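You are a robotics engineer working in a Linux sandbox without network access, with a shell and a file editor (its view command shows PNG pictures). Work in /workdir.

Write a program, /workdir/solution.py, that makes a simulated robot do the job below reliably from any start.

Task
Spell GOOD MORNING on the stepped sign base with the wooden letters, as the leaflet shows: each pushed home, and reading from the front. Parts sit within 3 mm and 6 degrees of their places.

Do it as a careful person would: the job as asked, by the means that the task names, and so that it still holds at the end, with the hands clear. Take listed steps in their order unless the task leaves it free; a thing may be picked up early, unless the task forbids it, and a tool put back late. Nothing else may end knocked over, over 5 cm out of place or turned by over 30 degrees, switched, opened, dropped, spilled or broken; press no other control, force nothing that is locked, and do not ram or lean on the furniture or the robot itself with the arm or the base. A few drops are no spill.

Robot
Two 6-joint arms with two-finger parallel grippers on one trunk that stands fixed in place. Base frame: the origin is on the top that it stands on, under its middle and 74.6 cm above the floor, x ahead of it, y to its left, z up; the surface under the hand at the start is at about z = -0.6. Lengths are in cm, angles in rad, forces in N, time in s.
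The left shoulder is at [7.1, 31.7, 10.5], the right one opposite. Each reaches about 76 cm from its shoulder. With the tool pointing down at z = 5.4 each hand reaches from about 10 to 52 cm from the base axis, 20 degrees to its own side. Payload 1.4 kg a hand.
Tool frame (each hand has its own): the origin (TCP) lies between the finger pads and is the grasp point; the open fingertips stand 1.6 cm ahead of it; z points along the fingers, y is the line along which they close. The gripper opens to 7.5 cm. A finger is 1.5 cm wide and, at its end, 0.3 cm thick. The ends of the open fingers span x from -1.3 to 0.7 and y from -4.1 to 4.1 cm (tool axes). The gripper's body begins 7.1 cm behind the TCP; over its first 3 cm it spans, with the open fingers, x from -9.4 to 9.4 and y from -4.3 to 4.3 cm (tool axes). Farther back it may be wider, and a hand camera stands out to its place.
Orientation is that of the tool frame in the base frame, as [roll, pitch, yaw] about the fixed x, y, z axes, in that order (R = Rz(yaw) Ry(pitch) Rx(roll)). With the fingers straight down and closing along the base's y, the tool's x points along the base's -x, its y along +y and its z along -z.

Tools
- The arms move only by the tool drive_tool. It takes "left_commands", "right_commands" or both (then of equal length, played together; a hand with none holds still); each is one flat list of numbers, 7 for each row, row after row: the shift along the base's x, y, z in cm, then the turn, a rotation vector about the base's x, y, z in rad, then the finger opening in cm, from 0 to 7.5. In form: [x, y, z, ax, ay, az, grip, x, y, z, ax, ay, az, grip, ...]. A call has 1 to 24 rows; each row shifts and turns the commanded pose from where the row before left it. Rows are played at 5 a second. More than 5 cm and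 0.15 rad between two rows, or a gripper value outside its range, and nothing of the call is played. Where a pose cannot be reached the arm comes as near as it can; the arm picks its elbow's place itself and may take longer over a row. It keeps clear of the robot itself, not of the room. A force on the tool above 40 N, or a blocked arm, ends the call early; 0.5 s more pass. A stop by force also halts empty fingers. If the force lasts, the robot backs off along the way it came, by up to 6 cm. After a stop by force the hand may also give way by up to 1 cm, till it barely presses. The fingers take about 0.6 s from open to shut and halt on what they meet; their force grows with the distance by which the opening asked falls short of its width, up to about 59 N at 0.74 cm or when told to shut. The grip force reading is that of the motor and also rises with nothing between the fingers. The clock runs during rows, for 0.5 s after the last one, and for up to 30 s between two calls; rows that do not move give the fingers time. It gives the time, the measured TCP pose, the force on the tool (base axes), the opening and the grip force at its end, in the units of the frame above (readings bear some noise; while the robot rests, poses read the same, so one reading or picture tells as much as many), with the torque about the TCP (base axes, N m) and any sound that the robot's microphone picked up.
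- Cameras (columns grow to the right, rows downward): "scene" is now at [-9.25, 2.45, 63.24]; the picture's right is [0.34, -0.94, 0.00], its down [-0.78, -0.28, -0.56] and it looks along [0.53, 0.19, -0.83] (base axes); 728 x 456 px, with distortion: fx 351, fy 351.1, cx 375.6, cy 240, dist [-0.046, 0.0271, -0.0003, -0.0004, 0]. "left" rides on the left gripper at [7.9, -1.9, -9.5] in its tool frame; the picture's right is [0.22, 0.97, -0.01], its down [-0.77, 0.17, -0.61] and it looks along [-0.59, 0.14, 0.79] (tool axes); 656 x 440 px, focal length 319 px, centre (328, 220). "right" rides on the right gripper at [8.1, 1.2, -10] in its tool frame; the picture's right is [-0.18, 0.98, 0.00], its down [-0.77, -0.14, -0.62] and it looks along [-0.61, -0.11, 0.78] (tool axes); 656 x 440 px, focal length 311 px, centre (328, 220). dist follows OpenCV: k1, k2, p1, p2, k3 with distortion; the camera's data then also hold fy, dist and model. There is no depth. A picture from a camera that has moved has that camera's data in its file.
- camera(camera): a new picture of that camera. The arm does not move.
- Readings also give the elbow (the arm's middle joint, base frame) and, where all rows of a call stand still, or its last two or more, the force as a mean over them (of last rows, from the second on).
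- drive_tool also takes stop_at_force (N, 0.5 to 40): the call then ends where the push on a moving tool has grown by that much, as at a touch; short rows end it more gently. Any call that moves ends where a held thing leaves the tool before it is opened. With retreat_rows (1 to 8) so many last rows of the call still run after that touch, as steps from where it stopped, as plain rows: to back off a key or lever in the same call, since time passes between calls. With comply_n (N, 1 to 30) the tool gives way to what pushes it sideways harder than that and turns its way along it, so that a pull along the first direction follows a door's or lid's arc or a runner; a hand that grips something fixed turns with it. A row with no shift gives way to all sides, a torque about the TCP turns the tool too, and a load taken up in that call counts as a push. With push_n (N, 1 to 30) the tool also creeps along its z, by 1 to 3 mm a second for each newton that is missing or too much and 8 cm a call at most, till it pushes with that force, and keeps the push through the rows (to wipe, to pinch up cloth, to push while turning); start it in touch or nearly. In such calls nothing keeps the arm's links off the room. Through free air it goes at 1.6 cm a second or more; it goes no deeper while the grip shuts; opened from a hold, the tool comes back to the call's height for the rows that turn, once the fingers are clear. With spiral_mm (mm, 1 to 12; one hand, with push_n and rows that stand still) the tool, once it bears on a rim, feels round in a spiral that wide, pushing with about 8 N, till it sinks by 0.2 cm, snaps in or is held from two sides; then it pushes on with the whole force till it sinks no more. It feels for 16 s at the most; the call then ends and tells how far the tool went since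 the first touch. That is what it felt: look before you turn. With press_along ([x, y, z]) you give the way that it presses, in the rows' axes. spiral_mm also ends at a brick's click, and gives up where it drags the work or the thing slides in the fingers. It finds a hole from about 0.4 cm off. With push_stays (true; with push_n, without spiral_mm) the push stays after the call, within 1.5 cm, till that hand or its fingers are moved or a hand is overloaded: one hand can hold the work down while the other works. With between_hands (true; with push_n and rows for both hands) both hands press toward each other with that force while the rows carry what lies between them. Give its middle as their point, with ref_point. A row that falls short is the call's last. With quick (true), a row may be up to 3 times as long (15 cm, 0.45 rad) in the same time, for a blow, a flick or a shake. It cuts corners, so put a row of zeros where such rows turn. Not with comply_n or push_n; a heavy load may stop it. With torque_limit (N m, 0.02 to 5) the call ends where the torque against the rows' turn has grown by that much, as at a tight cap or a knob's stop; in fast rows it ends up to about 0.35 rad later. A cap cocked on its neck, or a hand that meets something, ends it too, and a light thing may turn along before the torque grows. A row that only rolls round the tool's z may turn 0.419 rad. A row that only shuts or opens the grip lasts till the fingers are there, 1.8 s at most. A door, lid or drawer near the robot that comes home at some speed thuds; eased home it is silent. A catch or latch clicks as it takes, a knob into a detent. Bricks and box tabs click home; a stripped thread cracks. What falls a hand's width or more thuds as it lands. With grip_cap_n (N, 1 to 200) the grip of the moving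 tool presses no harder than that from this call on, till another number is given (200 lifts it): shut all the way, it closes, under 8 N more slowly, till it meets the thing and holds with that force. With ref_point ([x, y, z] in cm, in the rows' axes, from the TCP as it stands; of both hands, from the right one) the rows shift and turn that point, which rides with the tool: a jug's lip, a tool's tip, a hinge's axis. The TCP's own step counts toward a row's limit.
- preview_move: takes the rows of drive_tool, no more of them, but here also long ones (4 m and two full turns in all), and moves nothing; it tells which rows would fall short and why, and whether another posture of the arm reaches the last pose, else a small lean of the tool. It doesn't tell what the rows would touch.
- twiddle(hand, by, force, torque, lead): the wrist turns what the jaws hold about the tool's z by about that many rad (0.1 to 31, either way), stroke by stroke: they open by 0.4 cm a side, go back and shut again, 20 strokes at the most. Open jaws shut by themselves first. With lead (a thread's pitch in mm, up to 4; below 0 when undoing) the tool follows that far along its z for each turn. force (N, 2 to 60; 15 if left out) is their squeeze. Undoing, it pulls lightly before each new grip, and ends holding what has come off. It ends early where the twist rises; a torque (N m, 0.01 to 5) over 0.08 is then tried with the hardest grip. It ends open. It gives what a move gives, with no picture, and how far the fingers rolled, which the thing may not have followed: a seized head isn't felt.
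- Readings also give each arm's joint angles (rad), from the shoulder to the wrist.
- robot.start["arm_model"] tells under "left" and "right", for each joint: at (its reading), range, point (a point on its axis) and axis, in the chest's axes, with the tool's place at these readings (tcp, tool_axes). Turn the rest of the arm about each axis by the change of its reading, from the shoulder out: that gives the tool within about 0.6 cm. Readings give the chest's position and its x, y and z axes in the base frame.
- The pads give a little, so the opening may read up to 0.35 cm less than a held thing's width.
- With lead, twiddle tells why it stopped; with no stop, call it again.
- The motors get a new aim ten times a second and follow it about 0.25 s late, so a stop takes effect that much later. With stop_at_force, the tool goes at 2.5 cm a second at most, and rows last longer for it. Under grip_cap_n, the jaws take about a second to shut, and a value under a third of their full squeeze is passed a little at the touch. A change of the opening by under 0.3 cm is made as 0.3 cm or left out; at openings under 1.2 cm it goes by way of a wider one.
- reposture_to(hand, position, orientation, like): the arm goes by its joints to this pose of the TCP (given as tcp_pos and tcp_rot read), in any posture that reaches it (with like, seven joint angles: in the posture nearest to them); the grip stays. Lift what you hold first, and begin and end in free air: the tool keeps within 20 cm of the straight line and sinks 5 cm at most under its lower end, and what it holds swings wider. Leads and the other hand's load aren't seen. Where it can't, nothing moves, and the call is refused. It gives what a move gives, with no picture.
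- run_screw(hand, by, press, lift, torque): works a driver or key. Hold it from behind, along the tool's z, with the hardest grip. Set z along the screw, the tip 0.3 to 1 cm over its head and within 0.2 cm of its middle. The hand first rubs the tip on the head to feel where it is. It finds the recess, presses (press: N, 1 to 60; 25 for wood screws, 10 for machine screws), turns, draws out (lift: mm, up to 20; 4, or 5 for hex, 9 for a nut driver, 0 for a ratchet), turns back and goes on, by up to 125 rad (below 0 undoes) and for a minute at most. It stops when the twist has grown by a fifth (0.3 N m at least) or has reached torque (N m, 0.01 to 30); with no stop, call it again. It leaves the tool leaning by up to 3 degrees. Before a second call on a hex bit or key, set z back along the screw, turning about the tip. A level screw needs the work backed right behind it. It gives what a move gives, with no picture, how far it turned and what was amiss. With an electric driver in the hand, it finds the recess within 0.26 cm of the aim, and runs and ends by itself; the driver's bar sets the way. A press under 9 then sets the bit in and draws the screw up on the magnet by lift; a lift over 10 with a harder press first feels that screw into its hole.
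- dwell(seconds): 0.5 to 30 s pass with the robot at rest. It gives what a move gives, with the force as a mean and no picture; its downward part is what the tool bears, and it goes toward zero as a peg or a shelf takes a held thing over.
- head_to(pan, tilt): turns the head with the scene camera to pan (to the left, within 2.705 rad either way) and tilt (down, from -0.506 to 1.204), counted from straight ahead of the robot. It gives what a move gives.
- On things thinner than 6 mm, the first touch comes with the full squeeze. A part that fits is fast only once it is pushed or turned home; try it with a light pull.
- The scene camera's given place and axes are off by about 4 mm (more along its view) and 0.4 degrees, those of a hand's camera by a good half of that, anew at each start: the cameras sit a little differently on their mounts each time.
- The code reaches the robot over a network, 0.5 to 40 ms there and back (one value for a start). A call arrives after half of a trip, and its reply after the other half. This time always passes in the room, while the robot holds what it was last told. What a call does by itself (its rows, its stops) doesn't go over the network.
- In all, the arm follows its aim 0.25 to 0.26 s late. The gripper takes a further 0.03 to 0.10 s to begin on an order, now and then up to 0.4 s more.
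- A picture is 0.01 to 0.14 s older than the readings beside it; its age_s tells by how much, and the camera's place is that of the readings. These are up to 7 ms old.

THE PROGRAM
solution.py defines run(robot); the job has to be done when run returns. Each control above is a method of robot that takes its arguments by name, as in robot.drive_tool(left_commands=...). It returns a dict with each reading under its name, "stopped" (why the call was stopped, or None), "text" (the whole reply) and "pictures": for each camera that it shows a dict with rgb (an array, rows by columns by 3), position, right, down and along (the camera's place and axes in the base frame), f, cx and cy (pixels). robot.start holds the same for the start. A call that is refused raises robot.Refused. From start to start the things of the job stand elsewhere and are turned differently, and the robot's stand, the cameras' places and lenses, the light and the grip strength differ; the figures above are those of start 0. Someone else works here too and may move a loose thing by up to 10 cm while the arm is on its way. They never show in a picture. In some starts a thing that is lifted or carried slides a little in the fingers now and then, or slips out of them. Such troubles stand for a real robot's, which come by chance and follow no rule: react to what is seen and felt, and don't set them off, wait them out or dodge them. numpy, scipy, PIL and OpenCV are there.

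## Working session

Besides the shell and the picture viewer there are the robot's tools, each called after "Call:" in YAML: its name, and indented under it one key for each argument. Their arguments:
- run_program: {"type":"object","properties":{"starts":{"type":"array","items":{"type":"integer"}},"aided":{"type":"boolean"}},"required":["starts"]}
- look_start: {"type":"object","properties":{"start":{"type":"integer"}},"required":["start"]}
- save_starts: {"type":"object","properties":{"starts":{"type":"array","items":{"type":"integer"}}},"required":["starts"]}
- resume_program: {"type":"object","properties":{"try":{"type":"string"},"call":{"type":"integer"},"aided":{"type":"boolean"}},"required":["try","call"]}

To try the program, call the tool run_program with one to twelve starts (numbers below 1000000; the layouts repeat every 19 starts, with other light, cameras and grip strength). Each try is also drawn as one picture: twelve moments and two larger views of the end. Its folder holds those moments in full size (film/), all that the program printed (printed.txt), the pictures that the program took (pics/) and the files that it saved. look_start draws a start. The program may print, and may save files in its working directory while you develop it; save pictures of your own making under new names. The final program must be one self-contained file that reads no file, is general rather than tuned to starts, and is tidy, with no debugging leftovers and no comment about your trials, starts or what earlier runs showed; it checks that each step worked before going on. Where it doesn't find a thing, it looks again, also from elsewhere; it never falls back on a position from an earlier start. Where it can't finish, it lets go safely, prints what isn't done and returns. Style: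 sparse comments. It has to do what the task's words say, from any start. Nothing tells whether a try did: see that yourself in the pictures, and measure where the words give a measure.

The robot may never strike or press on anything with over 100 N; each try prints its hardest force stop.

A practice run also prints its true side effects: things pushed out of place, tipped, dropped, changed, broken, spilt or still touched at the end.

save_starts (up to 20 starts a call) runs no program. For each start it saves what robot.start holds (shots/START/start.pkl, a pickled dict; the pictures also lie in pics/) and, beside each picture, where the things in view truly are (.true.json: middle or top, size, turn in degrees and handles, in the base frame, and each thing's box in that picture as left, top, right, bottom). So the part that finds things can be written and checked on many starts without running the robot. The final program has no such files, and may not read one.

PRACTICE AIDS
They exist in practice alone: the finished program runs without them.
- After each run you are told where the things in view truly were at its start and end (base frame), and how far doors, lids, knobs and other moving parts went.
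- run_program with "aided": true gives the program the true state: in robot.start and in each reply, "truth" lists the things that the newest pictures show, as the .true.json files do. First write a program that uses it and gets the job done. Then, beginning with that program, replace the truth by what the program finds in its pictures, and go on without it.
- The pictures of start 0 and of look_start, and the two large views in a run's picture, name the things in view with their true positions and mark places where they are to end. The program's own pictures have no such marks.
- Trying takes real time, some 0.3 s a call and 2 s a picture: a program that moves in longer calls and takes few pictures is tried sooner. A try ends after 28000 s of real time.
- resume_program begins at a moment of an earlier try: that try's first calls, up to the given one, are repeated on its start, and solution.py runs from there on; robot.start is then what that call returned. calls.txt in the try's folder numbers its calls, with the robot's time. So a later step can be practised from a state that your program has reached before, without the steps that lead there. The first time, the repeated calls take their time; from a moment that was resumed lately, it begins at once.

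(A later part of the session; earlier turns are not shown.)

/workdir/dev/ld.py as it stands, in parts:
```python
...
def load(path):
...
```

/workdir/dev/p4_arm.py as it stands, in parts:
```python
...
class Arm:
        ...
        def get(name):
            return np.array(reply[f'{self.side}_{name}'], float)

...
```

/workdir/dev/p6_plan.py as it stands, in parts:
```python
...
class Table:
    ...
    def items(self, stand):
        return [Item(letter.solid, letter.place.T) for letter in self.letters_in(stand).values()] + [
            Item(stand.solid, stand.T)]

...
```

```bash
cd /workdir/dev && cat p5_survey.py p2_shapes.py
```

```text
# ---------------------------------------------------------------- finding the things

def grid(x0, x1, y0, y1, z, pitch):
    return np.array([(x, y, z) for x in np.arange(x0, x1 + 0.01, pitch) for y in np.arange(y0, y1 + 0.01, pitch)])


def border(x0, x1, y0, y1, z, pitch):
    corners = np.c_[box(x0, x1, y0, y1), np.full(4, z)]
    return np.vstack([np.linspace(a, b, int(np.linalg.norm(b - a) / pitch), endpoint=False)
                      for a, b in zip(corners, np.roll(corners, 1, 0))])


def search_table(view, solid, places, yaws, marks, count):
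    """The likeliest poses of a solid that stands on the table, each fitted to the picture.

    `marks` lists (image, points of the solid, weight): what the picture should show at those points.
    """
    maps = np.array(view.edge_maps(5))
    edges = solid.edges[np.abs(solid.edges[:, 5]) < 0.95]
    edges = edges[::len(edges) // 90 + 1]
    to_camera, found = inv(view.camera), []
    origins = apply(to_camera, places)[:, None].astype(np.float32)
    for yaw in yaws if len(places) else ():
        R = (to_camera[:3, :3] @ rot((0, 0, yaw))).T
        uv = view.project(origins + edges[:, :3] @ R)
        along = view.project(origins + (edges[:, :3] + edges[:, 3:6]) @ R) - uv
        at = (np.clip(uv + 1, 0, view.size - 1) / 2).astype(int)
        score = (maps[direction_bins(along, np.pi / 2), at[..., 1], at[..., 0]] * view.inside(uv)).mean(1)
        for image, points, weight in marks:
            uv = view.project(origins + points @ R)
            score += weight * np.where(view.inside(uv), view.sample(image, uv), 0.5).mean(1)
        found += [(score[i], yaw, places[i]) for i in np.argsort(-score)[:40]]
    chosen = []
    for score, yaw, place in sorted(found, key=lambda f: -f[0]):
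        if len(chosen) < count and sum(np.linalg.norm(place - other) < 9 for _, _, other in chosen) < 4:
            chosen.append((score, yaw, place))
    fits = []
    for score, yaw, place in chosen:
        item = Item(solid, pose(rot((0, 0, yaw)), place), (3, 3, 3, 0.004, 0.004, 0.1))
        view.refine([item], view.camera, np.zeros((6, 6)), (6, 5, 4, 3, 2, 2, 1.5, 1.5))
        fits.append((score + 2 * item.match, item))
    return [item for _, item in sorted(fits, key=lambda fit: -fit[0])]


def wooden_places(view, table):
    places = grid(8, 68, -85, 85, table, 1.0)
    uv = view.project(apply(inv(view.camera), places + (0, 0, 2.5)))
    return places[view.inside(uv) & (view.sample(cv2.blur(view.wood + view.teal, (45, 45)), uv) > 0.2)]


def find_sign(view, scale, table):
    marks = [(view.wood + view.teal, grid(-18, 18, -3.5, 4.5, 2.6, 2) * scale, 0.6),
             (view.wood, border(-21, 21, -6.5, 6.5, 0, 2) * scale, -0.6)]
    fits = search_table(view, sign_solid(scale), wooden_places(view, table), np.arange(-np.pi, np.pi, 0.07), marks, 8)
    return [item for item in fits[:1] if item.match > 0.6]


def find_blocks(view, scale, table, sign):
    places = wooden_places(view, table)
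    places = places[(np.abs(apply(inv(sign), places)[:, :2]) > (25, 11)).any(1)]
    marks = [(view.wood + view.teal, grid(-8, 8, -10, 10, 2, 2) * scale, 1.2),
             (view.wood, border(-11, 11, -13, 13, 1, 2) * scale, -1.2)]
    blocks = []
    for item in search_table(view, block_solid(scale), places, np.radians(np.arange(-180, 0, 5)), marks, 12):
        if item.match > 0.46 and all(apart(item.T, other.T)[0] > 14 for other in blocks):
            blocks.append(item)
    return blocks[:2]


def find_again(view, items, span):
    """Finds a known stand, the last of the items, with its letters on it, up to `span` from where it was."""
    T, whole = items[-1].T, Solid()
    for item, edges in zip(items, view.visible_edges(items, view.camera)):
        own, up = inv(T) @ item.T, np.tile((0, 0, 1, 0, 0, 1, 1), (len(edges), 1))
        edges = np.c_[apply(own, edges[:, :3]), edges[:, 3:] @ own[:3, :3].T, up]
        whole.edges = np.vstack([whole.edges, edges[::1 if item is items[-1] else 4]])
    near, label = view.draw(items, view.camera)
    if len(whole.edges) < 100:
        return []
    marks = []
    for image, shown in ((view.wood, label == len(items) - 1), (view.teal, (label >= 0) & (label < len(items) - 1))):
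        uv = np.argwhere(shown)[::shown.sum() // 60 + 1, ::-1]
        marks += [(image, apply(inv(T) @ view.camera, view.rays(uv) / view.sample(near, uv)[:, None]), 0.6)][:len(uv)]
    return search_table(view, whole, grid(-span, span, -span, span, 0, 0.6) + T[:3, 3],
                        yaw_of(T) + np.radians(np.arange(-45, 46, 3)), marks, 4)[:1]


def find_leaflet(view, table):
    bright = np.clip(view.light / np.percentile(view.light, 97), 0, 1)
    edge = grid(-20, 20, -9.6, -9.6, 0, 2)
    marks = [(bright, edge + (0, 0.8, 1.5), 0.7), (bright, edge - (0, 1.5, 0), -0.7)]
    return search_table(view, leaflet_solid(), grid(42, 80, -50, 50, table, 1.0), np.radians(np.arange(-130, -49, 4)),
                        marks, 4)[0]


def silhouette(view, solid, T, corner, size, fine=3):
    image = np.zeros((size[1] * fine, size[0] * fine), np.uint8)
    eye = inv(T)[:3, 3]
    for rings, normal in solid.faces:
        if normal @ (rings[0][0] - eye) < 0 and rings[0][:, 2].max() > 0:
            outlines = [((view.project(apply(T, r)) - corner + 0.5) * fine - 0.5) * 16 for r in rings]
            cv2.fillPoly(image, [o.astype(np.int32) for o in outlines], 255, shift=4)
    return cv2.resize(image, tuple(map(int, size)), interpolation=cv2.INTER_AREA).astype(np.float32) / 255


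def read_slots(view, camera, stand, slots, solids, covers=()):
    """For each slot that is in view, how badly each of SHAPES (the last is an empty slot) explains the picture."""
    corners = np.array(list(itertools.product((-2.4, 2.4), (-0.9, 0.9), (0, HEIGHT))))
    hidden = view.draw(covers, camera)[1] >= 0
    drawn, costs = {}, {}
    for number, slot in enumerate(slots):
        T = inv(camera) @ slot
        uv = view.project(apply(T, corners))
        lo, hi = uv.min(0).astype(int), uv.max(0).astype(int) + 2
        window = np.s_[lo[1]:hi[1], lo[0]:hi[0]]
        if view.inside(uv, 1).all() and hidden[window].mean() < 0.15:
            masks = [[silhouette(view, solids[name], T @ turn(z=yaw + np.pi * flipped), lo, hi - lo)
                      for yaw in (0, -0.09, 0.09)] for name, flipped in SHAPES[:-1]]
            drawn[number] = window, np.array(masks + [np.zeros_like(masks[0])])
    best = {}
    for number in list(drawn) * 3:
        window, masks = drawn[number]
        others = np.zeros_like(view.teal)
        for other in set(best) - {number}:
            others[drawn[other][0]] += drawn[other][1][best[other]]
        wrong = ((np.minimum(masks + others[window], 1) - view.teal[window]) ** 2 * ~hidden[window]).sum((2, 3))
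        best[number] = np.unravel_index(wrong.argmin(), wrong.shape)
        costs[number] = wrong.min(1) / masks[:-1].sum((2, 3)).mean()

    def letter(number, shape):
        name, flipped = SHAPES[shape]
        return Item(solids[name], slots[number] @ turn(z=np.pi * flipped), (0.08, 0.08, 0.03, 0, 0, 0.06))

    for number, cost in costs.items():
        if best[number][0] != EMPTY:
            nearby = [letter(n, shape) for n, (shape, _) in best.items()
                      if shape != EMPTY and 0 < apart(slots[n], slots[number])[0] < 11]
            misfit = np.full(len(SHAPES), 0.7)
            for shape in np.argsort(cost[:-1])[:4]:
                item = letter(number, shape)
                view.refine([item, stand, *nearby, *covers], camera, np.zeros((6, 6)), (3, 2, 1.5))
                misfit[shape] = 1 - item.match
            cost += 0.3 * misfit
            if covers and misfit.min() > 0.55:
                cost[:EMPTY] += 1.0  # seen from close by, it is nothing that stands in the slot
    return costs



def find_held(view, camera, held, others, mount):
    """Fits a letter anew that has slid or turned between the pads."""
    hold, edges = mount @ held.T, view.visible_edges([held, *others], camera)[0]
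    normals = view.edge_pixels(held.T, edges)[2]
    maps = np.sqrt(view.edge_maps(3)) + 0.5 * cv2.dilate(view.teal, np.ones((5, 5)))[::2, ::2]
    slides, found, fits = grid(-1.2, 1.2, -1.2, 1.6, 0, 0.08)[:, [0, 2, 1]], [], []
    for angle in np.arange(-0.36, 0.37, 0.03):
        uv = view.project(apply(inv(mount), apply(turn(y=angle) @ hold, edges[:, :3]) + slides[:, None]))
        at = (np.clip(uv + 1, 0, view.size - 1) / 2).astype(int)
        score = maps[direction_bins(normals), at[..., 1], at[..., 0]] @ shares(normals) - 0.3 * abs(angle)
        found.append((score.max(), angle, shift(*slides[score.argmax()]) @ turn(y=angle) @ hold))
    for _, angle, guess in sorted(found, key=lambda f: -f[0])[:6]:
        item = Item(held.solid, inv(mount) @ guess, (0.3, 0.02, 0.3, 0.003, 0.03, 0.003), inv(guess), rides=True)
        item.off[4] = angle / item.give[4]
        view.refine([item, *others], camera, np.zeros((6, 6)), (3, 2, 2, 1.5, 1.5))
        fits.append(item)
    return max(fits, key=lambda item: item.match - 0.01 * abs(item.off[4]))

# ---------------------------------------------------------------- shapes (at scale 1)

def box(x0, x1, y0, y1):
    return [(x0, y0), (x1, y0), (x1, y1), (x0, y1)]


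def arc(cx, cy, rx, ry, a0, a1, n):
    return [(cx + rx * np.cos(a), cy + ry * np.sin(a)) for a in np.radians(np.linspace(a0, a1, n + 1))]


THICK, HEIGHT, WIDTH, TENON = 1.4, 5.4, 4.4, 1.4
LEAFLET_RIDGE = 4.5
SIGN_SLOTS = [((i - 1.5) * 5.2, 3.2, 7.0) for i in range(4)] + [((i - 3) * 5.2, -2.2, 2.6) for i in range(7)]
BLOCK_SLOTS = [(x, y, 2.0) for y in (8.5, 0.0, -8.5) for x in (-5.8, 0.0, 5.8)]
FOOT = [(-2.19, 0.4), (-2.19, 0.03), (2.19, 0.03), (2.19, 0.4)]
GLYPHS = {
    'A': [FOOT + [(1.98, 0.4), (0.6, 5.4), (-0.6, 5.4), (-1.98, 0.4)],
          [(-1.08, 0.4), (-0.79, 1.5), (0.79, 1.5), (1.08, 0.4)], [(-0.54, 2.35), (0, 4.4), (0.54, 2.35)]],
    'D': [FOOT + arc(-0.4, 2.9, 2.19, 2.5, -90, 90, 10) + [(-1.78, 5.4), (-1.78, 0.4)],
          arc(-0.4, 2.9, 1.31, 1.65, 90, -90, 10) + [(-0.92, 1.25), (-0.92, 4.55)]],
    'E': [FOOT + [(1.61, 0.4), (1.61, 1.27), (-0.74, 1.27), (-0.74, 2.47), (1.1, 2.47), (1.1, 3.33), (-0.74, 3.33),
                  (-0.74, 4.53), (1.61, 4.53), (1.61, 5.4), (-1.61, 5.4), (-1.61, 0.4)]],
    'G': [FOOT + [(0.1, 0.4), (0.65, 0.56), (1.12, 0.89), (1.51, 1.4), (2.02, 2.94), (0.19, 2.94), (0.19, 2.08)]
          + arc(0, 2.9, 1.07, 1.63, 330, 52, 14) + arc(0, 2.9, 1.95, 2.5, 51, 266, 11)],
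    'I': [FOOT + [(0.99, 0.4), (0.99, 1.28), (0.44, 1.28), (0.44, 4.52), (0.99, 4.52), (0.99, 5.4),
                  (-0.99, 5.4), (-0.99, 4.52), (-0.44, 4.52), (-0.44, 1.28), (-0.99, 1.28), (-0.99, 0.4)]],
    'M': [[(-2.17, 0.03), (2.17, 0.03), (2.16, 5.4), (1.2, 5.4), (0, 3.0), (-1.2, 5.4), (-2.16, 5.4)],
          [(-1.29, 0.4), (-1.29, 3.65), (-0.18, 1.34), (0.18, 1.34), (1.29, 3.65), (1.29, 0.4)]],
    'N': [FOOT + [(1.83, 0.4), (1.83, 5.4), (0.96, 5.4), (0.96, 2.08), (-0.96, 5.4), (-1.83, 5.4), (-1.83, 0.4)],
          [(-0.96, 0.4), (-0.96, 3.72), (0.96, 0.4)]],
    'O': [FOOT + [(0.1, 0.4)] + arc(0, 2.9, 1.95, 2.5, -72, 252, 18) + [(-0.1, 0.4)],
          arc(0, 2.9, 1.06, 1.63, 270, -72, 19)],
    'R': [FOOT + [(1.42, 0.4), (1.76, 0.63)] + arc(0.2, 3.92, 1.48, 1.48, -67.5, 90, 7) + [(-1.72, 5.4), (-1.72, 0.4)],
          arc(0.2, 3.92, 0.6, 0.62, 90, -90, 6) + [(-0.86, 3.3), (-0.86, 4.54)],
          [(-0.86, 0.4), (-0.86, 2.42), (-0.22, 2.42), (0.93, 0.4)]],
    'V': [FOOT + [(0.6, 0.4), (1.98, 5.4), (1.08, 5.4), (0, 1.45), (-1.08, 5.4), (-1.98, 5.4), (-0.6, 0.4)]],
}
SYMMETRIC = 'AIMOV'
SHAPES = [(name, flipped) for name in GLYPHS for flipped in range(1 if name in SYMMETRIC else 2)] + [(None, 0)]
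EMPTY = len(SHAPES) - 1


class Solid:
    """Faces to draw, and points along the edges to fit (place, direction, the normals of both faces, sharpness)."""

    def __init__(self, scale=1.0):
        self.scale, self.faces, self.edges = scale, [], np.zeros((0, 13))

    def face(self, rings, normal):
        self.faces.append(([np.array(r, float) * self.scale for r in rings], normal))

    def edge(self, a, b, n1, n2, spacing):
        n = max(1, round(np.linalg.norm(b - a) / spacing) - 1)
        points = (a + np.outer(np.arange(1, n + 1) / (n + 1), b - a)) * self.scale
        rest = np.tile(np.r_[unit(b - a), n1, n2, n1 @ n2 < 0.7], (n, 1))
        self.edges = np.vstack([self.edges, np.hstack([points, rest])])

    def prism(self, rings, lo, hi, R=np.eye(3), spacing=0.3, fit=('top', 'side')):
        """Extrudes an outline (counter-clockwise) with its holes (clockwise) along the third axis of R."""
        up = R[:, 2]
        low, high = ([np.c_[r, np.full(len(r), z)] @ R.T for r in rings] for z in (lo, hi))
        self.face(high, up)
        self.face(low, -up)
        for k, (a, b) in enumerate(zip(low, high)):
            normals = unit(np.cross(np.roll(a, -1, 0) - a, up))
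            for i, normal in enumerate(normals):
                j = (i + 1) % len(a)
                self.face([[a[i], a[j], b[j], b[i]]], normal)
                if 'top' in fit:
                    self.edge(b[i], b[j], normal, up, 0.16 if k and 'bottom' not in fit else spacing)
                if 'bottom' in fit:
                    self.edge(a[i], a[j], normal, -up, spacing)
                if 'side' in fit and (k == 0 or 'bottom' in fit):
                    self.edge(a[i], b[i], normal, normals[i - 1], spacing)
        return self


def pockets(slots, w, d):
    return [box(x - w, x + w, y - d, y + d)[::-1] for x, y, _ in slots]


def sign_solid(scale):
    solid = Solid(scale).prism([box(-19.5, 19.5, -4.6, 5.3)], 0, 1.0, fit=())
    solid.prism([box(-19.17, 19.17, -4.3, 5.0)] + pockets(SIGN_SLOTS[4:], 1.14, 0.49), 1.2, 2.6, spacing=0.6)
    return solid.prism([box(-11.48, 11.48, 1.4, 4.97)] + pockets(SIGN_SLOTS[:4], 1.14, 0.49), 2.6, 7.0, spacing=0.6)


def block_solid(scale):
    solid = Solid(scale).prism([box(-8.8, 8.8, -11, 11)], 0, 0.5, fit=())
    return solid.prism([box(-8.8, 8.8, -11, 11)] + pockets(BLOCK_SLOTS, 1.25, 0.6), 0.5, 2.0, spacing=0.5)


def letter_solid(name, scale):
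    upright = rot((np.pi / 2, 0, 0))
    solid = Solid(scale).prism(GLYPHS[name], -THICK / 2, THICK / 2, upright, 0.22, ('top', 'bottom', 'side'))
    return solid.prism([box(-1.1, 1.1, -0.45, 0.45)], 0.1 - TENON, 0, spacing=0.25, fit=('side',))


def leaflet_solid():
    side_on = np.array([[0, 0, 1], [1, 0, 0], [0, 1, 0]], float)
    solid = Solid().prism([[(-9.6, 0), (9.6, 0), (LEAFLET_RIDGE, 26.5)]], -21, 21, side_on, fit=())
    corners = np.array([(-21, -9.6, 0), (21, -9.6, 0), (21, LEAFLET_RIDGE, 26.5), (-21, LEAFLET_RIDGE, 26.5)])
    for a, b in zip(corners, np.roll(corners, 1, 0)):
        solid.edge(a, b, np.array([0, -1.0, 0]), np.array([0, 0, 1.0]), 1.0)
    return solid


def hull_solid(points):
    solid, hull = Solid(), ConvexHull(points)
    for corners, plane in zip(hull.simplices, hull.equations):
        solid.face([hull.points[corners]], plane[:3])
    return solid


def finger_cover(opening):
    """A little more than the two fingers, in the tool frame: what they hide from the hand's camera."""
    corners = np.array([(0.6, 0, 1.7), (0.7, 0.35, 1.7), (-0.8, 0, 1.7), (-0.8, 0.35, 1.7),
                        (1.2, 0, -6), (1.3, 2.3, -6), (-7.5, 0, -6), (-7.5, 2.3, -6)])
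    solid = Solid()
    for side in (1, -1):
        solid.faces += hull_solid((corners + (0, opening / 2 + 0.05, 0)) * (1, side, 1)).faces
    return solid.prism([box(-9.4, 1.3, -opening / 2 - 2.6, opening / 2 + 2.6)], -9, -5.6, fit=())


def finger_edges(opening):
    outlines = [[(1.03, 0, -4.8), (0.4, 0, 1.6), (0.54, 0.23, 1.6), (0.77, 0.59, -1.43), (1.05, 1.71, -4.8)],
                [(-0.61, 0, 1.6), (-1.81, 0, 0.23), (-4.02, 0, -3.1)]]
    solid = Solid()
    for side, outline in itertools.product((1, -1), outlines):
        points = (np.array(outline) + (0, opening / 2, 0)) * (1, side, 1)
            solid.edge(a, b, np.array([1.0, 0, 0]), np.array([0, 0, -1.0]), 0.15)
    return solid
```

```bash
cd /workdir && ls runs | tail -12; cat dev/judge.py; cat dev/ld.py dev/show.py dev/state.py dev/sol.py
```

```text
010_start42
011_start39
011_start42
012_start43
012_start44
012_start45
012_start46
012_start47
012_start48
012_start50
012_start51
013_start0
# summarises runs from their notes
import sys,glob,re
for a in sys.argv[1:]:
  for d in sorted(glob.glob(f'/workdir/runs/{a}*')):
    t=open(d+'/notes.txt').read(); out=[]
    for c in t.split(' CARRY ')[1:]:
        held=[float(x) for x in re.findall(r'held ([\d.]+)',c)]; m=[float(x) for x in re.findall(r' m ([\d.]+)',c)]; fr=re.findall(r'fresh ([\d.]+)',c)
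        e=c.count('] enter'); mm=min(m+[.99]); f=float((fr+[0])[0])
        out.append(c[0]+c[2]+(' e%d'%e)*(e>9)+(' m%02d'%(100*mm))*(mm<.68)+(' f%02d'%(100*f))*(f<.68)+''.join(' s%02d>%02d'%(100*float(a),100*float(b)) for a,b in re.findall(r'SLID\? (\S+) (\S+)',c)[:4]))
    print(d.split('/')[-1],re.findall(r'scale (\S+)',t)[:1],re.findall(r'read (\S+)',t),'|'.join(out),re.findall(r'(\d+)\] (?:TROUBLE|doubted) (.{0,40})',t))
import pickle
def load(path):
    L=pickle.load(open(path,'rb'));P=[];last=None
    for l in L:
        if l['kind'] in('move','start'): last=l['o']
        if l['kind']=='pic':
            p=dict(l['o']['pictures'][l['cam']]);p['cam']=l['cam'];p['tag']=l['tag'];p['read']=last;p['truth']=l['o'].get('truth');P.append(p)
            if 'rgb' not in p:
                import os,glob
                if len(P)==1: F=[f for f in sorted(glob.glob(os.path.dirname(path)+'/pics/*.png'),key=lambda f:int(os.path.basename(f).split('_')[0])) if not os.path.basename(f).startswith('000')]
                if len(P)>len(F): P.pop();continue
                p['file']=F[len(P)-1];p['rgb']=cv2.imread(p['file'])[:,:,::-1]
    return P
import json
def shot(s): return pickle.load(open(f'/workdir/shots/{s}/start.pkl','rb'))
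def truth(s):
    T={}
    for c in ['scene','left','right']:
        for t in json.load(open(f'/workdir/shots/{s}/pics/000_{c}.true.json'))['things']:
            T[(t['name'],tuple(t.get('centre',t.get('top'))))]=t
    return list(T.values())
import numpy as np, cv2
def sheet(I,n,path='/workdir/tmp/a.png'):
    I=list(I)
    while len(I)%n: I.append(I[0]*0)
    cv2.imwrite(path,np.vstack([np.hstack(I[i:i+n]) for i in range(0,len(I),n)]))
def zoom(rgb,x0,y0,w,h,k,g=.7): return cv2.resize((255*(rgb[y0:y0+h,x0:x0+w,::-1]/255.)**g).astype(np.uint8),None,fx=k,fy=k,interpolation=cv2.INTER_CUBIC)
import sys,glob,pickle,cv2,numpy as np
from ld import sheet,load
d=glob.glob(f'/workdir/runs/{sys.argv[1]}*')[0]; L=pickle.load(open(d+'/looks.pkl','rb')); I=[]
args=[a for a in sys.argv[2:] if '=' not in a]; opt=dict(a.split('=') for a in sys.argv[2:] if '=' in a)
k=float(opt.get('k',1)); import os; F=dict(zip([l['tag'] for l in pickle.load(open(d+'/log.pkl','rb')) if l['kind']=='pic'],[f for f in sorted(glob.glob(d+'/pics/*.png'),key=lambda f:int(os.path.basename(f).split('_')[0])) if not os.path.basename(f).startswith('000')]))
for n in [min(F,key=lambda k:abs(k-int(a))) for a in args]:
    im=cv2.imread(F[n]); im=cv2.resize((255*(im/255.)**.8).astype(np.uint8),None,fx=k,fy=k,interpolation=cv2.INTER_CUBIC)
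    for m,uv,ok in L:
        if m==n and 'raw' not in opt:
            for u,o in zip(uv,ok): cv2.circle(im,tuple(np.rint(((u+.5)*k-.5)*16).astype(int).tolist()),12,(0,255,0) if o else (255,0,255),-1,cv2.LINE_AA,4)
    x,y,w,h=[int(int(a)*k) for a in opt.get('crop','0,0,656,440').split(',')]
    im=np.ascontiguousarray(im[y:y+h,x:x+w]); cv2.putText(im,str(n),(4,16),0,.55,(0,255,255),2); I.append(im)
sheet(I,min(len(I),int(opt.get('n',2))))
# replays a logged run up to call N and returns its globals and job
import sys,glob,os,pickle,gc
os.environ['OPENBLAS_NUM_THREADS']='1'
from ld import *
def state(run,N,src=None):
    d=glob.glob(f'/workdir/runs/{run}*')[0]
    src=open(src or d+'/solution.py').read()
    L=pickle.load(open(d+'/log.pkl','rb')); P={p['tag']:p for p in load(d+'/log.pkl')}
    class Fake:
        class Refused(Exception): pass
        start=L[0]['o']; n=0
        def __getattr__(s,name):
            def f(**kw):
                s.n+=1
                if s.n>min(N,len(L)-1): raise SystemExit('end')
                l=L[s.n]
                if (name=='camera')!=(l['kind']=='pic'): print('diverged at',s.n); raise SystemExit()
                return dict(pictures={l['cam']:P[l['tag']]}) if name=='camera' else l['o']
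            return f
    os.makedirs('/workdir/tmp/replay',exist_ok=True);os.chdir('/workdir/tmp/replay')
    G={};exec(compile(src,'solution','exec'),G);J=[];init=G['Job'].__init__
    G['Job'].__init__=lambda s,r:(init(s,r),J.append(s))[0]
    try: G['run'](Fake())
    except SystemExit: pass
    os.chdir('/workdir/dev'); G['job']=J[0]; return G
import glob,os
os.environ.setdefault('OPENBLAS_NUM_THREADS','1')
for _f in sorted(glob.glob('/workdir/dev/p[0-9]_*.py')): exec(compile(open(_f).read(),_f,'exec'))
from ld import *
import time
def overlay(v,items,cam,k=1,crop=None):
    im=cv2.resize((255*(v.rgb[:,:,::-1]/255.)**.8).astype(np.uint8),None,fx=k,fy=k,interpolation=cv2.INTER_CUBIC)
    for it,e in zip(items,v.visible_edges(items,cam)):
        if not len(e): continue
        _,uv,n=v.edge_pixels(it.in_camera(cam),e);er,cl=v.nearest_edges(uv,n,2)
        for u,a,c in zip(uv,er,cl): cv2.circle(im,tuple(np.rint(((u+.5)*k-.5)*16).astype(int).tolist()),14,(0,255,0) if c>0 and abs(a)<.8 else (255,0,255),-1,cv2.LINE_AA,4)
    if crop: x,y,w,h=[int(a*k) for a in crop]; im=im[y:y+h,x:x+w]
    return im

def note(*a): pass
def note_look(*a): pass
import functools
@functools.lru_cache(None)
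def solid_of(name,scale,opening=0):
    return sign_solid(scale) if name=='sign' else block_solid(scale) if name=='block' else finger_cover(opening) if name=='cover' else letter_solid(name,scale)
def fits(run,kind=None):
    d=glob.glob(f'/workdir/runs/{run}*')[0]; P={p['tag']:p for p in load(d+'/log.pkl')}
    for f in pickle.load(open(d+'/fits.pkl','rb')):
        if kind and not any(i[0]==kind for i in f['items']): continue
        its=[]
        for n,s,T,g,r in f['items']:
            its.append(Item(solid_of(n,s,f['opening'] if n=='cover' else 0),T,g,rides=r)); its[-1].name=n
        yield f,View(P[f['n']]),its
```

```bash
cd /workdir && python3 -c "
import pickle
L=pickle.load(open('runs/012_start46/log.pkl','rb'))
k=0
for e in L:
    if e['kind']=='move' and 'reach' in e['o']['text']:
        print(e['n'],len(e['kw'].get('right_commands',[]))/7,[k for k in e['o']]); print(e['o']['text']); k+=1
        if k>1:break
"; grep -l "" runs/*/calls.txt | wc -l;  python3 - <<'E'
import pickle,glob,collections,re
c=collections.Counter()
for f in sorted(glob.glob('/workdir/runs/*/log.pkl')):
    try: L=pickle.load(open(f,'rb'))
    except Exception as e: continue
    for e in L:
        if e.get('kind')=='move' and 'text' in e['o']:
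            for line in e['o']['text'].split('\n'):
                if not re.match(r'^(time|left_|right_|chest|head)',line):
                    c[(f.split('/')[3],re.sub(r'[-\d.]+','#',line)[:250])]+=1
d=collections.defaultdict(list)
for (r,l),n in c.items(): d[l].append((r,n))
for l,v in d.items(): print(l,'|',len(v),v[:4])
E
```

```text
119 8.0 ['stopped', 'text', 'time', 'left_tcp_pos', 'left_tcp_rot', 'left_wrist_force', 'left_moment', 'left_opening', 'left_grasp_force', 'left_joint angles', 'left_elbow', 'right_tcp_pos', 'right_tcp_rot', 'right_wrist_force', 'right_moment', 'right_opening', 'right_grasp_force', 'right_joint angles', 'right_elbow', 'right hand out of reach, approached as far as the arm can', "right joints allow a turn about the tool's z of", 'chest position', 'chest axes', 'head pan, tilt']
time: 219.8
left_tcp_pos: [-10.27, 65.7, 20.08]
left_tcp_rot: [-3.14, 0.292, -1.148]
left_wrist_force: [1.1, -0.3, -0.4]
left_moment: [0.01, -0.01, -0.01]
left_opening: 3.35
left_grasp_force: 0.1
left_joint angles: [-1.998, 0.449, 0.0, 0.953, 1.449, 1.567, -0.005]
left_elbow: [0.4, 42.19, 34.3]
right_tcp_pos: [21.51, -24.3, 9.89]
right_tcp_rot: [-3.122, 0.443, -2.335]
right_wrist_force: [0.4, 0.7, 1.1]
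right_moment: [-0.01, 0.01, -0.02]
right_opening: 3.35
right_grasp_force: 0.1
right_joint angles: [0.271, -0.668, 0.0, 2.384, 1.03, 1.367, -0.489]
right_elbow: [-7.9, -33.8, 31.21]
right hand out of reach, approached as far as the arm can: row 5 (row 5: the arm would meet the robot's body; short by 1.6 cm and 0.0 rad)
right joints allow a turn about the tool's z of: [0.0, -1.745]
chest position: [0.0, -0.0, 10.49]
chest axes: [[1.0, 0.0, 0.0], [0.0, 1.0, 0.0], [0.0, 0.0, 1.0]]
head pan, tilt: [0.134, 0.925]
124 8.0 ['stopped', 'text', 'time', 'left_tcp_pos', 'left_tcp_rot', 'left_wrist_force', 'left_moment', 'left_opening', 'left_grasp_force', 'left_joint angles', 'left_elbow', 'right_tcp_pos', 'right_tcp_rot', 'right_wrist_force', 'right_moment', 'right_opening', 'right_grasp_force', 'right_joint angles', 'right_elbow', 'right hand out of reach, approached as far as the arm can', "right joints allow a turn about the tool's z of", 'chest position', 'chest axes', 'head pan, tilt']
time: 228.5
left_tcp_pos: [-10.27, 65.7, 20.08]
left_tcp_rot: [-3.14, 0.292, -1.148]
left_wrist_force: [1.2, -1.3, -1.7]
left_moment: [0.04, 0.01, 0.01]
left_opening: 3.35
left_grasp_force: 0.0
left_joint angles: [-1.998, 0.449, 0.0, 0.953, 1.449, 1.567, -0.005]
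left_elbow: [0.4, 42.19, 34.3]
right_tcp_pos: [21.62, -24.33, 24.55]
right_tcp_rot: [-3.121, 0.447, -2.337]
right_wrist_force: [-0.4, -1.1, -1.7]
right_moment: [0.06, -0.04, 0.04]
right_opening: 3.35
right_grasp_force: 0.1
right_joint angles: [0.269, -0.475, 0.0, 1.684, 1.531, 1.367, -0.49]
right_elbow: [-3.69, -32.72, 34.0]
right hand out of reach, approached as far as the arm can: row 7 (row 7: joint 4 at its end (1 is at the shoulder); short by 0.4 cm and 0.0 rad)
right joints allow a turn about the tool's z of: [0.349, -1.222]
chest position: [0.0, -0.0, 10.49]
chest axes: [[1.0, 0.0, 0.0], [0.0, 1.0, 0.0], [0.0, 0.0, 1.0]]
head pan, tilt: [0.134, 0.925]
40
right joints allow a turn about the tool's z of: [#, #] | 39 [('002_start0', 39), ('004_start0', 22), ('005_start20', 2), ('005_start21', 2)]
left joints allow a turn about the tool's z of: [#, #] | 39 [('002_start0', 4), ('004_start0', 16), ('005_start20', 1), ('005_start21', 2)]
stops so far: #, the hardest at # N | 1 [('009_start49', 1)]
stopped in row # (left hand): the force on the tool passed its limit at # N (the readings are from after the stop); the commanded pose is now the measured one | 1 [('009_start49', 1)]
right hand out of reach, approached as far as the arm can: row # (row #: the arm would meet the robot's body; short by # cm and # rad) | 1 [('012_start46', 1)]
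right hand out of reach, approached as far as the arm can: row # (row #: joint # at its end (# is at the shoulder); short by # cm and # rad) | 1 [('012_start46', 2)]
every row is in reach | 1 [('013_start0', 375)]
right hand would fall short: row #, #, #, # (row #: joint # at its end (# is at the shoulder); short by # cm and # rad; another posture of the arm reaches the last pose) | 1 [('013_start0', 18)]
right hand would fall short: row # (row #: the arm would meet the robot's body; short by # cm and # rad; no clear posture reaches the last pose from here) | 1 [('013_start0', 20)]
right hand would fall short: row #, # (row #: the arm would meet the robot's body; short by # cm and # rad; no clear posture reaches the last pose from here) | 1 [('013_start0', 3)]
right hand would fall short: row #, #, # (row #: joint # at its end (# is at the shoulder); short by # cm and # rad; no clear posture reaches the last pose from here) | 1 [('013_start0', 1)]
right hand would fall short: row # (row #: the arm would meet the robot's body; short by # cm and # rad; no clear posture reaches the last pose from here; it does with the tool turned by [#, #, #] rad about the base axes) | 1 [('013_start0', 32)]
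right hand would fall short: row # (row #: joint # at its end (# is at the shoulder); short by # cm and # rad; another posture of the arm reaches the last pose) | 1 [('013_start0', 1)]
right hand would fall short: row #, #, #, # (row #: joint # at its end (# is at the shoulder); short by # cm and # rad; no clear posture reaches the last pose from here) | 1 [('013_start0', 8)]
right hand would fall short: row #, #, #, # (row #: the arm would meet the robot's body; short by # cm and # rad; another posture of the arm reaches the last pose) | 1 [('013_start0', 5)]
right hand would fall short: row #, #, #, # (row #: joint # at its end (# is at the shoulder); short by # cm and # rad; no clear posture reaches the last pose from here; it does with the tool turned by [#, #, #] rad about the base axes) | 1 [('013_start0', 8)]
right hand would fall short: row #, #, #, # (row #: the arm would meet the robot's body; short by # cm and # rad; no clear posture reaches the last pose from here; it does with the tool turned by [#, #, #] rad about the base axes) | 1 [('013_start0', 2)]
right hand would fall short: row #, #, # (row #: the arm would meet the robot's body; short by # cm and # rad; another posture of the arm reaches the last pose) | 1 [('013_start0', 5)]
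right hand would fall short: row #, # (row #: the arm would meet the robot's body; short by # cm and # rad; no clear posture reaches the last pose from here; it does with the tool turned by [#, #, #] rad about the base axes) | 1 [('013_start0', 4)]
right hand would fall short: row #, # (row #: the arm would meet the robot's body; short by # cm and # rad; another posture of the arm reaches the last pose) | 1 [('013_start0', 5)]
right hand would fall short: row #, #, # (row #: the arm would meet the robot's body; short by # cm and # rad; no clear posture reaches the last pose from here) | 1 [('013_start0', 3)]
right hand would fall short: row #, #, # (row #: the arm would meet the robot's body; short by # cm and # rad; no clear posture reaches the last pose from here; it does with the tool turned by [#, #, #] rad about the base axes) | 1 [('013_start0', 3)]
right hand would fall short: row #, #, #, # (row #: the arm would meet the robot's body; short by # cm and # rad; no clear posture reaches the last pose from here) | 1 [('013_start0', 2)]
right hand would fall short: row #, # (row #: joint # at its end (# is at the shoulder); short by # cm and # rad; another posture of the arm reaches the last pose) | 1 [('013_start0', 3)]
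right hand would fall short: row # (row #: the arm would meet the robot's body; short by # cm and # rad; another posture of the arm reaches the last pose) | 1 [('013_start0', 1)]
right hand would fall short: row #, #, # (row #: joint # at its end (# is at the shoulder); short by # cm and # rad; another posture of the arm reaches the last pose) | 1 [('013_start0', 1)]
```

```bash
cd /workdir && for d in runs/011_* runs/012_*; do echo $d; grep "SLID" $d/notes.txt | head -14 | cut -c1-100; done
```

```text
runs/011_start39
[24] SLID? 0.578 0.653 [ 0.086 -0.001 -0.106  0.002 -0.013  0.001]
[160] SLID? 0.272 0.737 [ 0.175 -0.013  0.105 -0.003 -0.024 -0.001]
[208] SLID? 0.233 0.696 [ 0.075 -0.029  0.299  0.    -0.005 -0.001]
[238] SLID? 0.555 0.439 [ 0.203 -0.01   0.03  -0.001 -0.002 -0.001]
[278] SLID? 0.444 0.790 [ 0.086 -0.019  0.134  0.001 -0.028 -0.002]
[327] SLID? 0.551 0.655 [ 0.142 -0.001 -0.16  -0.     0.008 -0.   ]
[385] SLID? 0.422 0.789 [ 0.096 -0.003  0.035  0.002 -0.04  -0.001]
runs/011_start42
[25] SLID? 0.419 0.685 [ 0.313 -0.029 -0.049  0.003 -0.018 -0.002]
[164] SLID? 0.213 0.714 [ 0.527 -0.037  2.01  -0.    -0.152 -0.003]
runs/012_start43
[124] SLID? 0.546 0.642 [-0.014 -0.004  0.001 -0.001  0.016 -0.   ]
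[198] SLID? 0.518 0.579 [ 0.033 -0.003 -0.107 -0.001 -0.005  0.001]
[200] SLID? 0.572 0.694 [ 0.092  0.006 -0.15  -0.004 -0.017  0.   ]
runs/012_start44
[116] SLID? 0.431 0.774 [0.049 0.007 0.182 0.001 0.001 0.001]
runs/012_start45
[28] SLID? 0.231 0.525 [ 0.697  0.001  1.106  0.003 -0.135 -0.   ]
[30] SLID? 0.187 0.504 [ 0.595  0.007  1.203  0.003 -0.095 -0.001]
[48] SLID? 0.181 0.563 [ 0.633  0.004  1.155  0.003 -0.114 -0.001]
[55] SLID? 0.241 0.534 [ 0.58   0.01   1.218  0.003 -0.096 -0.001]
[62] SLID? 0.273 0.560 [ 0.659  0.003  1.135  0.003 -0.123 -0.001]
[69] SLID? 0.217 0.566 [ 0.675  0.005  1.113  0.003 -0.131 -0.001]
[76] SLID? 0.270 0.532 [ 0.613  0.008  1.183  0.003 -0.112 -0.001]
[84] SLID? 0.241 0.568 [ 0.623  0.008  1.167  0.002 -0.115 -0.001]
[91] SLID? 0.287 0.524 [ 0.584  0.01   1.201  0.002 -0.095 -0.001]
[98] SLID? 0.238 0.558 [ 0.666  0.007  1.118  0.003 -0.129 -0.001]
[105] SLID? 0.267 0.572 [ 0.665  0.006  1.131  0.003 -0.137 -0.001]
[118] SLID? 0.225 0.527 [ 0.636  0.004  1.217  0.001 -0.168 -0.   ]
[120] SLID? 0.211 0.401 [ 0.88  -0.003  0.983  0.    -0.046 -0.001]
[138] SLID? 0.212 0.429 [ 0.987 -0.011  0.801  0.001 -0.04  -0.001]
runs/012_start46
[55] SLID? 0.579 0.681 [ 0.091 -0.001 -0.105 -0.002 -0.015  0.   ]
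[147] SLID? 0.227 0.676 [ 0.572  0.001  0.554 -0.002 -0.104  0.   ]
[415] SLID? 0.386 0.852 [ 0.204 -0.014  0.568  0.002 -0.051 -0.001]
runs/012_start47
[55] SLID? 0.527 0.548 [ 0.057 -0.003 -0.147  0.001  0.018 -0.001]
[57] SLID? 0.530 0.511 [ 0.054 -0.004 -0.124  0.002  0.013 -0.001]
[122] SLID? 0.501 0.638 [ 0.254 -0.023 -0.247  0.     0.01   0.   ]
[124] SLID? 0.533 0.715 [-0.083 -0.032  0.061 -0.003 -0.024 -0.   ]
[146] SLID? 0.573 0.742 [ 0.107  0.011 -0.155  0.001 -0.016 -0.   ]
[148] SLID? 0.498 0.499 [ 0.187 -0.007 -0.144  0.    -0.001 -0.001]
[169] SLID? 0.431 0.815 [-0.097 -0.014  0.348  0.002 -0.046 -0.001]
[188] SLID? 0.357 0.804 [ 0.024 -0.021  0.007 -0.001 -0.073 -0.001]
[239] SLID? 0.576 0.642 [-0.065  0.006  0.061  0.001 -0.005 -0.   ]
runs/012_start48
[31] SLID? 0.241 0.796 [ 0.311  0.013  0.146  0.001 -0.042  0.   ]
[128] SLID? 0.356 0.764 [ 0.254 -0.014  0.066  0.001 -0.012 -0.   ]
[270] SLID? 0.387 0.773 [ 0.055  0.02   0.182  0.003 -0.022  0.001]
[292] SLID? 0.317 0.620 [-0.066 -0.001  0.317  0.002 -0.037  0.001]
runs/012_start50
[27] SLID? 0.363 0.710 [ 0.37   0.001 -0.082 -0.    -0.053  0.   ]
[47] SLID? 0.369 0.712 [-0.09  -0.008 -0.001  0.001  0.029 -0.   ]
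[150] SLID? 0.309 0.690 [ 0.17   0.01  -0.014 -0.001 -0.009  0.001]
[173] SLID? 0.574 0.679 [ 0.094  0.003 -0.15   0.001 -0.003 -0.001]
[238] SLID? 0.450 0.749 [ 0.093  0.019 -0.05  -0.003 -0.006 -0.   ]
[263] SLID? 0.520 0.643 [ 0.079  0.012 -0.185  0.     0.01   0.   ]
[284] SLID? 0.403 0.585 [ 0.221 -0.007  0.618 -0.001 -0.08  -0.001]
[286] SLID? 0.436 0.610 [ 0.192 -0.009  0.632 -0.001 -0.088 -0.001]
[304] SLID? 0.418 0.524 [ 0.222 -0.001  0.59  -0.001 -0.08  -0.   ]
[313] SLID? 0.422 0.572 [ 0.205 -0.007  0.612 -0.001 -0.085 -0.   ]
[322] SLID? 0.456 0.597 [ 0.2   -0.01   0.603 -0.001 -0.086 -0.001]
[331] SLID? 0.437 0.591 [ 0.177 -0.011  0.619 -0.001 -0.081 -0.001]
[340] SLID? 0.464 0.596 [ 0.191 -0.011  0.604 -0.001 -0.086 -0.001]
[349] SLID? 0.444 0.562 [ 0.145 -0.01   0.608 -0.    -0.076 -0.001]
runs/012_start51
[98] SLID? 0.574 0.627 [-0.094 -0.026  0.167 -0.     0.013 -0.001]
[169] SLID? 0.465 0.735 [ 0.122 -0.018 -0.121  0.    -0.01  -0.001]
```

```bash
cd /workdir && python3 dev/judge.py 012_start50; grep -n "CARRY" runs/012_start50/notes.txt | cut -c1-150
```

```text
012_start50 ['0.952'] ['OAONE.N.O', 'OAONE.N.O', 'GrMVD.GI.', 'GrMVD.GI.'] Gr e105 f00 s36>71 s36>71|Gr s30>69|Gr s57>67|Gl|Ol|Ol s45>74|Dr f62 s52>64|Mr e94 m66 f00 s40>58 s43>61 s41>52 s42>57|Mr s27>66 s57>63|Ml|Ol|Rr|Rr m66 f65 s52>72|Nl|Ir m63 s47>75|Nl|Nl|Gr f67 [('143', 'the G does not go into the slot'), ('394', 'the M does not go into the slot')]
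25:[17] CARRY G right w 1.3 axis [-0.435  0.    -0.9  ] from (2, 0) to (0, 0, 0)
166:[147] CARRY G right w 1.3 axis [-0.435  0.    -0.9  ] from None to (2, 8, 0)
182:[162] CARRY G right w 1.3 axis [-0.  0. -1.] from (2, 6) to (0, 8, 0)
204:[182] CARRY G left w 1.3 axis [ 0.149  0.    -0.989] from (0, 8) to (0, 0, 0)
226:[205] CARRY O left w 1.3 axis [-0.149  0.    -0.989] from (1, 8) to (0, 1, 1)
247:[227] CARRY O left w 1.3 axis [-0.296  0.    -0.955] from (1, 0) to (0, 2, 1)
269:[249] CARRY D right w 1.3 axis [-0.435  0.    -0.9  ] from (2, 4) to (0, 3, 0)
292:[272] CARRY M right w 1.3 axis [ 0.149  0.    -0.989] from (2, 2) to (0, 10, 1)
432:[398] CARRY M right w 1.3 axis [ 0.149  0.    -0.989] from None to (0, 7, 1)
448:[412] CARRY M left w 1.3 axis [-0.  0. -1.] from (0, 7) to (0, 4, 0)
472:[438] CARRY O left w 1.3 axis [ 0.  0. -1.] from (1, 2) to (0, 5, 0)
495:[461] CARRY R right w 1.3 axis [ 0.  0. -1.] from (2, 1) to (2, 2, 0)
521:[489] CARRY R right w 1.3 axis [-0.296  0.    -0.955] from (2, 2) to (0, 6, 0)
545:[512] CARRY N left w 1.3 axis [ 0.  0. -1.] from (1, 3) to (0, 7, 0)
568:[536] CARRY I right w 1.3 axis [-0.149  0.    -0.989] from (2, 7) to (0, 8, 0)
592:[560] CARRY N left w 1.3 axis [-0.  0. -1.] from (1, 6) to (1, 8, 1)
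616:[585] CARRY N left w 1.3 axis [ 0.149  0.    -0.989] from (1, 8) to (0, 9, 0)
637:[607] CARRY G right w 1.3 axis [-0.296  0.    -0.955] from (2, 8) to (0, 10, 0)
```

```bash
cd /workdir && sed -n 25,75p runs/012_start50/notes.txt | cut -c1-190; cd dev; python3 show.py 012_start50 23 27 29 47 k=2 crop=150,90,330,260
```

```text
[17] CARRY G right w 1.3 axis [-0.435  0.    -0.9  ] from (2, 0) to (0, 0, 0)
[17] path margin 1.988
[19]   look r m 0.80 n 235 surprise [-0.234  0.631 -0.177 -0.003 -0.005  0.001]
[21]   look r m 0.81 n 452 surprise [-0.232 -0.076 -0.103  0.003  0.001 -0.001]
[21] pick off [-0.389 -0.113 -0.357  0.005  0.002 -0.004]
[22] pick off [-0.034  0.114  0.06   0.001  0.005  0.   ]
[23] closed 1.330
[24]   look r m 0.79 n 420 surprise [ 0.023 -0.006 -0.012 -0.     0.     0.   ] held 0.56 87 [-0.045 -0.011  0.034 -0.002  0.001  0.009]
[24] hold [-0.033 -0.011  0.07  -0.002  0.005  0.009]
[25] path margin 3.739
[27]   look r m 0.87 n 154 surprise [ 1.067 -0.44   0.271  0.014  0.02  -0.003] held 0.36 119 [-0.  0. -0.  0. -0. -0.]
[27] SLID? 0.363 0.710 [ 0.37   0.001 -0.082 -0.    -0.053  0.   ]
[29]   look r m 0.90 n 173 surprise [ 0.006 -0.045  0.055 -0.001  0.    -0.001] held 0.74 121 [-0.  0. -0. -0. -0.  0.]
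[29] enter [-0.254  0.206  2.079  0.042  0.054  0.   ] lag 0.179 (0, 0)
[30] enter [-0.188  0.178  1.554  0.033  0.042 -0.001] lag 0.156 (0, 0)
[31] enter [-0.205  0.169  1.412  0.033  0.04  -0.001] lag 0.193 (0, 0)
[32] enter [-0.179  0.202  1.417  0.033  0.042 -0.001] lag 0.698 (0, 0)
[33] enter [-0.179  0.222  1.37   0.033  0.042 -0.001] lag 1.147 (0, 0)
[34] enter [-0.202  0.142  1.301  0.029  0.031  0.   ] lag 1.100 (0, 0)
[35] enter [-0.223  0.142  1.346  0.029  0.033  0.   ] lag 1.250 (0, 0)
[37]   look r m 0.88 n 168 surprise [ 0.032  0.654  0.175 -0.008  0.001 -0.001] held 0.72 121 [-0.  0. -0. -0.  0.  0.]
[37] enter [ 0.024 -0.468  2.464  0.009  0.014  0.01 ] lag 0.166 (0, 0)
[38] enter [-0.285 -0.213  1.633  0.027  0.04   0.002] lag -0.183 (0, 0)
[39] enter [-0.371  0.049  1.309  0.036  0.046  0.002] lag -0.359 (0, 0)
[40] enter [-0.259  0.156  1.232  0.037  0.051  0.001] lag 0.025 (0, 0)
[41] enter [-0.224  0.148  1.194  0.032  0.044 -0.   ] lag 0.438 (0, 0)
[42] enter [-0.249  0.152  1.189  0.032  0.043 -0.001] lag 0.881 (0, 0)
[43] enter [-0.257  0.137  1.182  0.027  0.043  0.001] lag 1.190 (0, 0)
[44] enter [-0.267  0.127  1.182  0.027  0.043  0.001] lag 1.200 (0, 0)
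[45] enter [-0.228  0.175  1.195  0.03   0.039  0.   ] lag 1.210 (0, 0)
[47]   look r m 0.87 n 168 surprise [-0.112  0.266  0.068 -0.002 -0.003 -0.002] held 0.37 121 [-0. -0. -0.  0. -0. -0.]
[47] SLID? 0.369 0.712 [-0.09  -0.008 -0.001  0.001  0.029 -0.   ]
[47] enter [-0.292  0.312  2.569  0.028  0.004  0.008] lag 0.165 (0.17, 0)
[48] enter [-0.001  0.243  1.557  0.023  0.014 -0.006] lag -0.463 (0.17, 0)
[49] enter [ 0.172  0.127  1.465  0.025  0.018 -0.001] lag -0.472 (0.17, 0)
[50] enter [-0.13   0.057  1.348  0.022  0.03   0.007] lag -0.496 (0.17, 0)
[51] enter [ 0.019  0.223  1.34   0.022  0.031 -0.002] lag -0.082 (0.17, 0)
[52] enter [-0.061  0.206  1.248  0.02   0.029 -0.002] lag 0.240 (0.17, 0)
[53] enter [-0.053  0.208  1.224  0.018  0.027 -0.001] lag 0.629 (0.17, 0)
[54] enter [-0.065  0.194  1.203  0.018  0.026  0.001] lag 1.023 (0.17, 0)
[55] enter [-0.082  0.194  1.238  0.018  0.029  0.001] lag 1.240 (0.17, 0)
[56] enter [-0.133  0.118  1.209  0.018  0.023  0.003] lag 1.160 (0.17, 0)
[57] enter [-0.043  0.204  1.254  0.013  0.02   0.002] lag 1.240 (0.17, 0)
[59]   look r m 0.88 n 178 surprise [-0.146  0.416  0.05  -0.005  0.002 -0.002] held 0.71 121 [-0.  0. -0. -0.  0. -0.]
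[59] enter [ 0.538 -0.244  2.721 -0.006 -0.007  0.01 ] lag 0.264 (-0.17, 0)
[60] enter [-0.524 -0.279  1.84   0.021  0.027 -0.   ] lag -0.204 (-0.17, 0)
[61] enter [-0.092  0.289  1.479  0.026  0.028 -0.003] lag -0.488 (-0.17, 0)
[62] enter [-0.327  0.447  1.467  0.035  0.04  -0.004] lag -0.392 (-0.17, 0)
[63] enter [-0.28   0.457  1.336  0.033  0.04  -0.004] lag -0.418 (-0.17, 0)
[64] enter [-0.454  0.445  1.541  0.033  0.043 -0.001] lag 0.231 (-0.17, 0)
[65] enter [-0.511  0.258  1.446  0.031  0.038  0.003] lag 0.238 (-0.17, 0)
```

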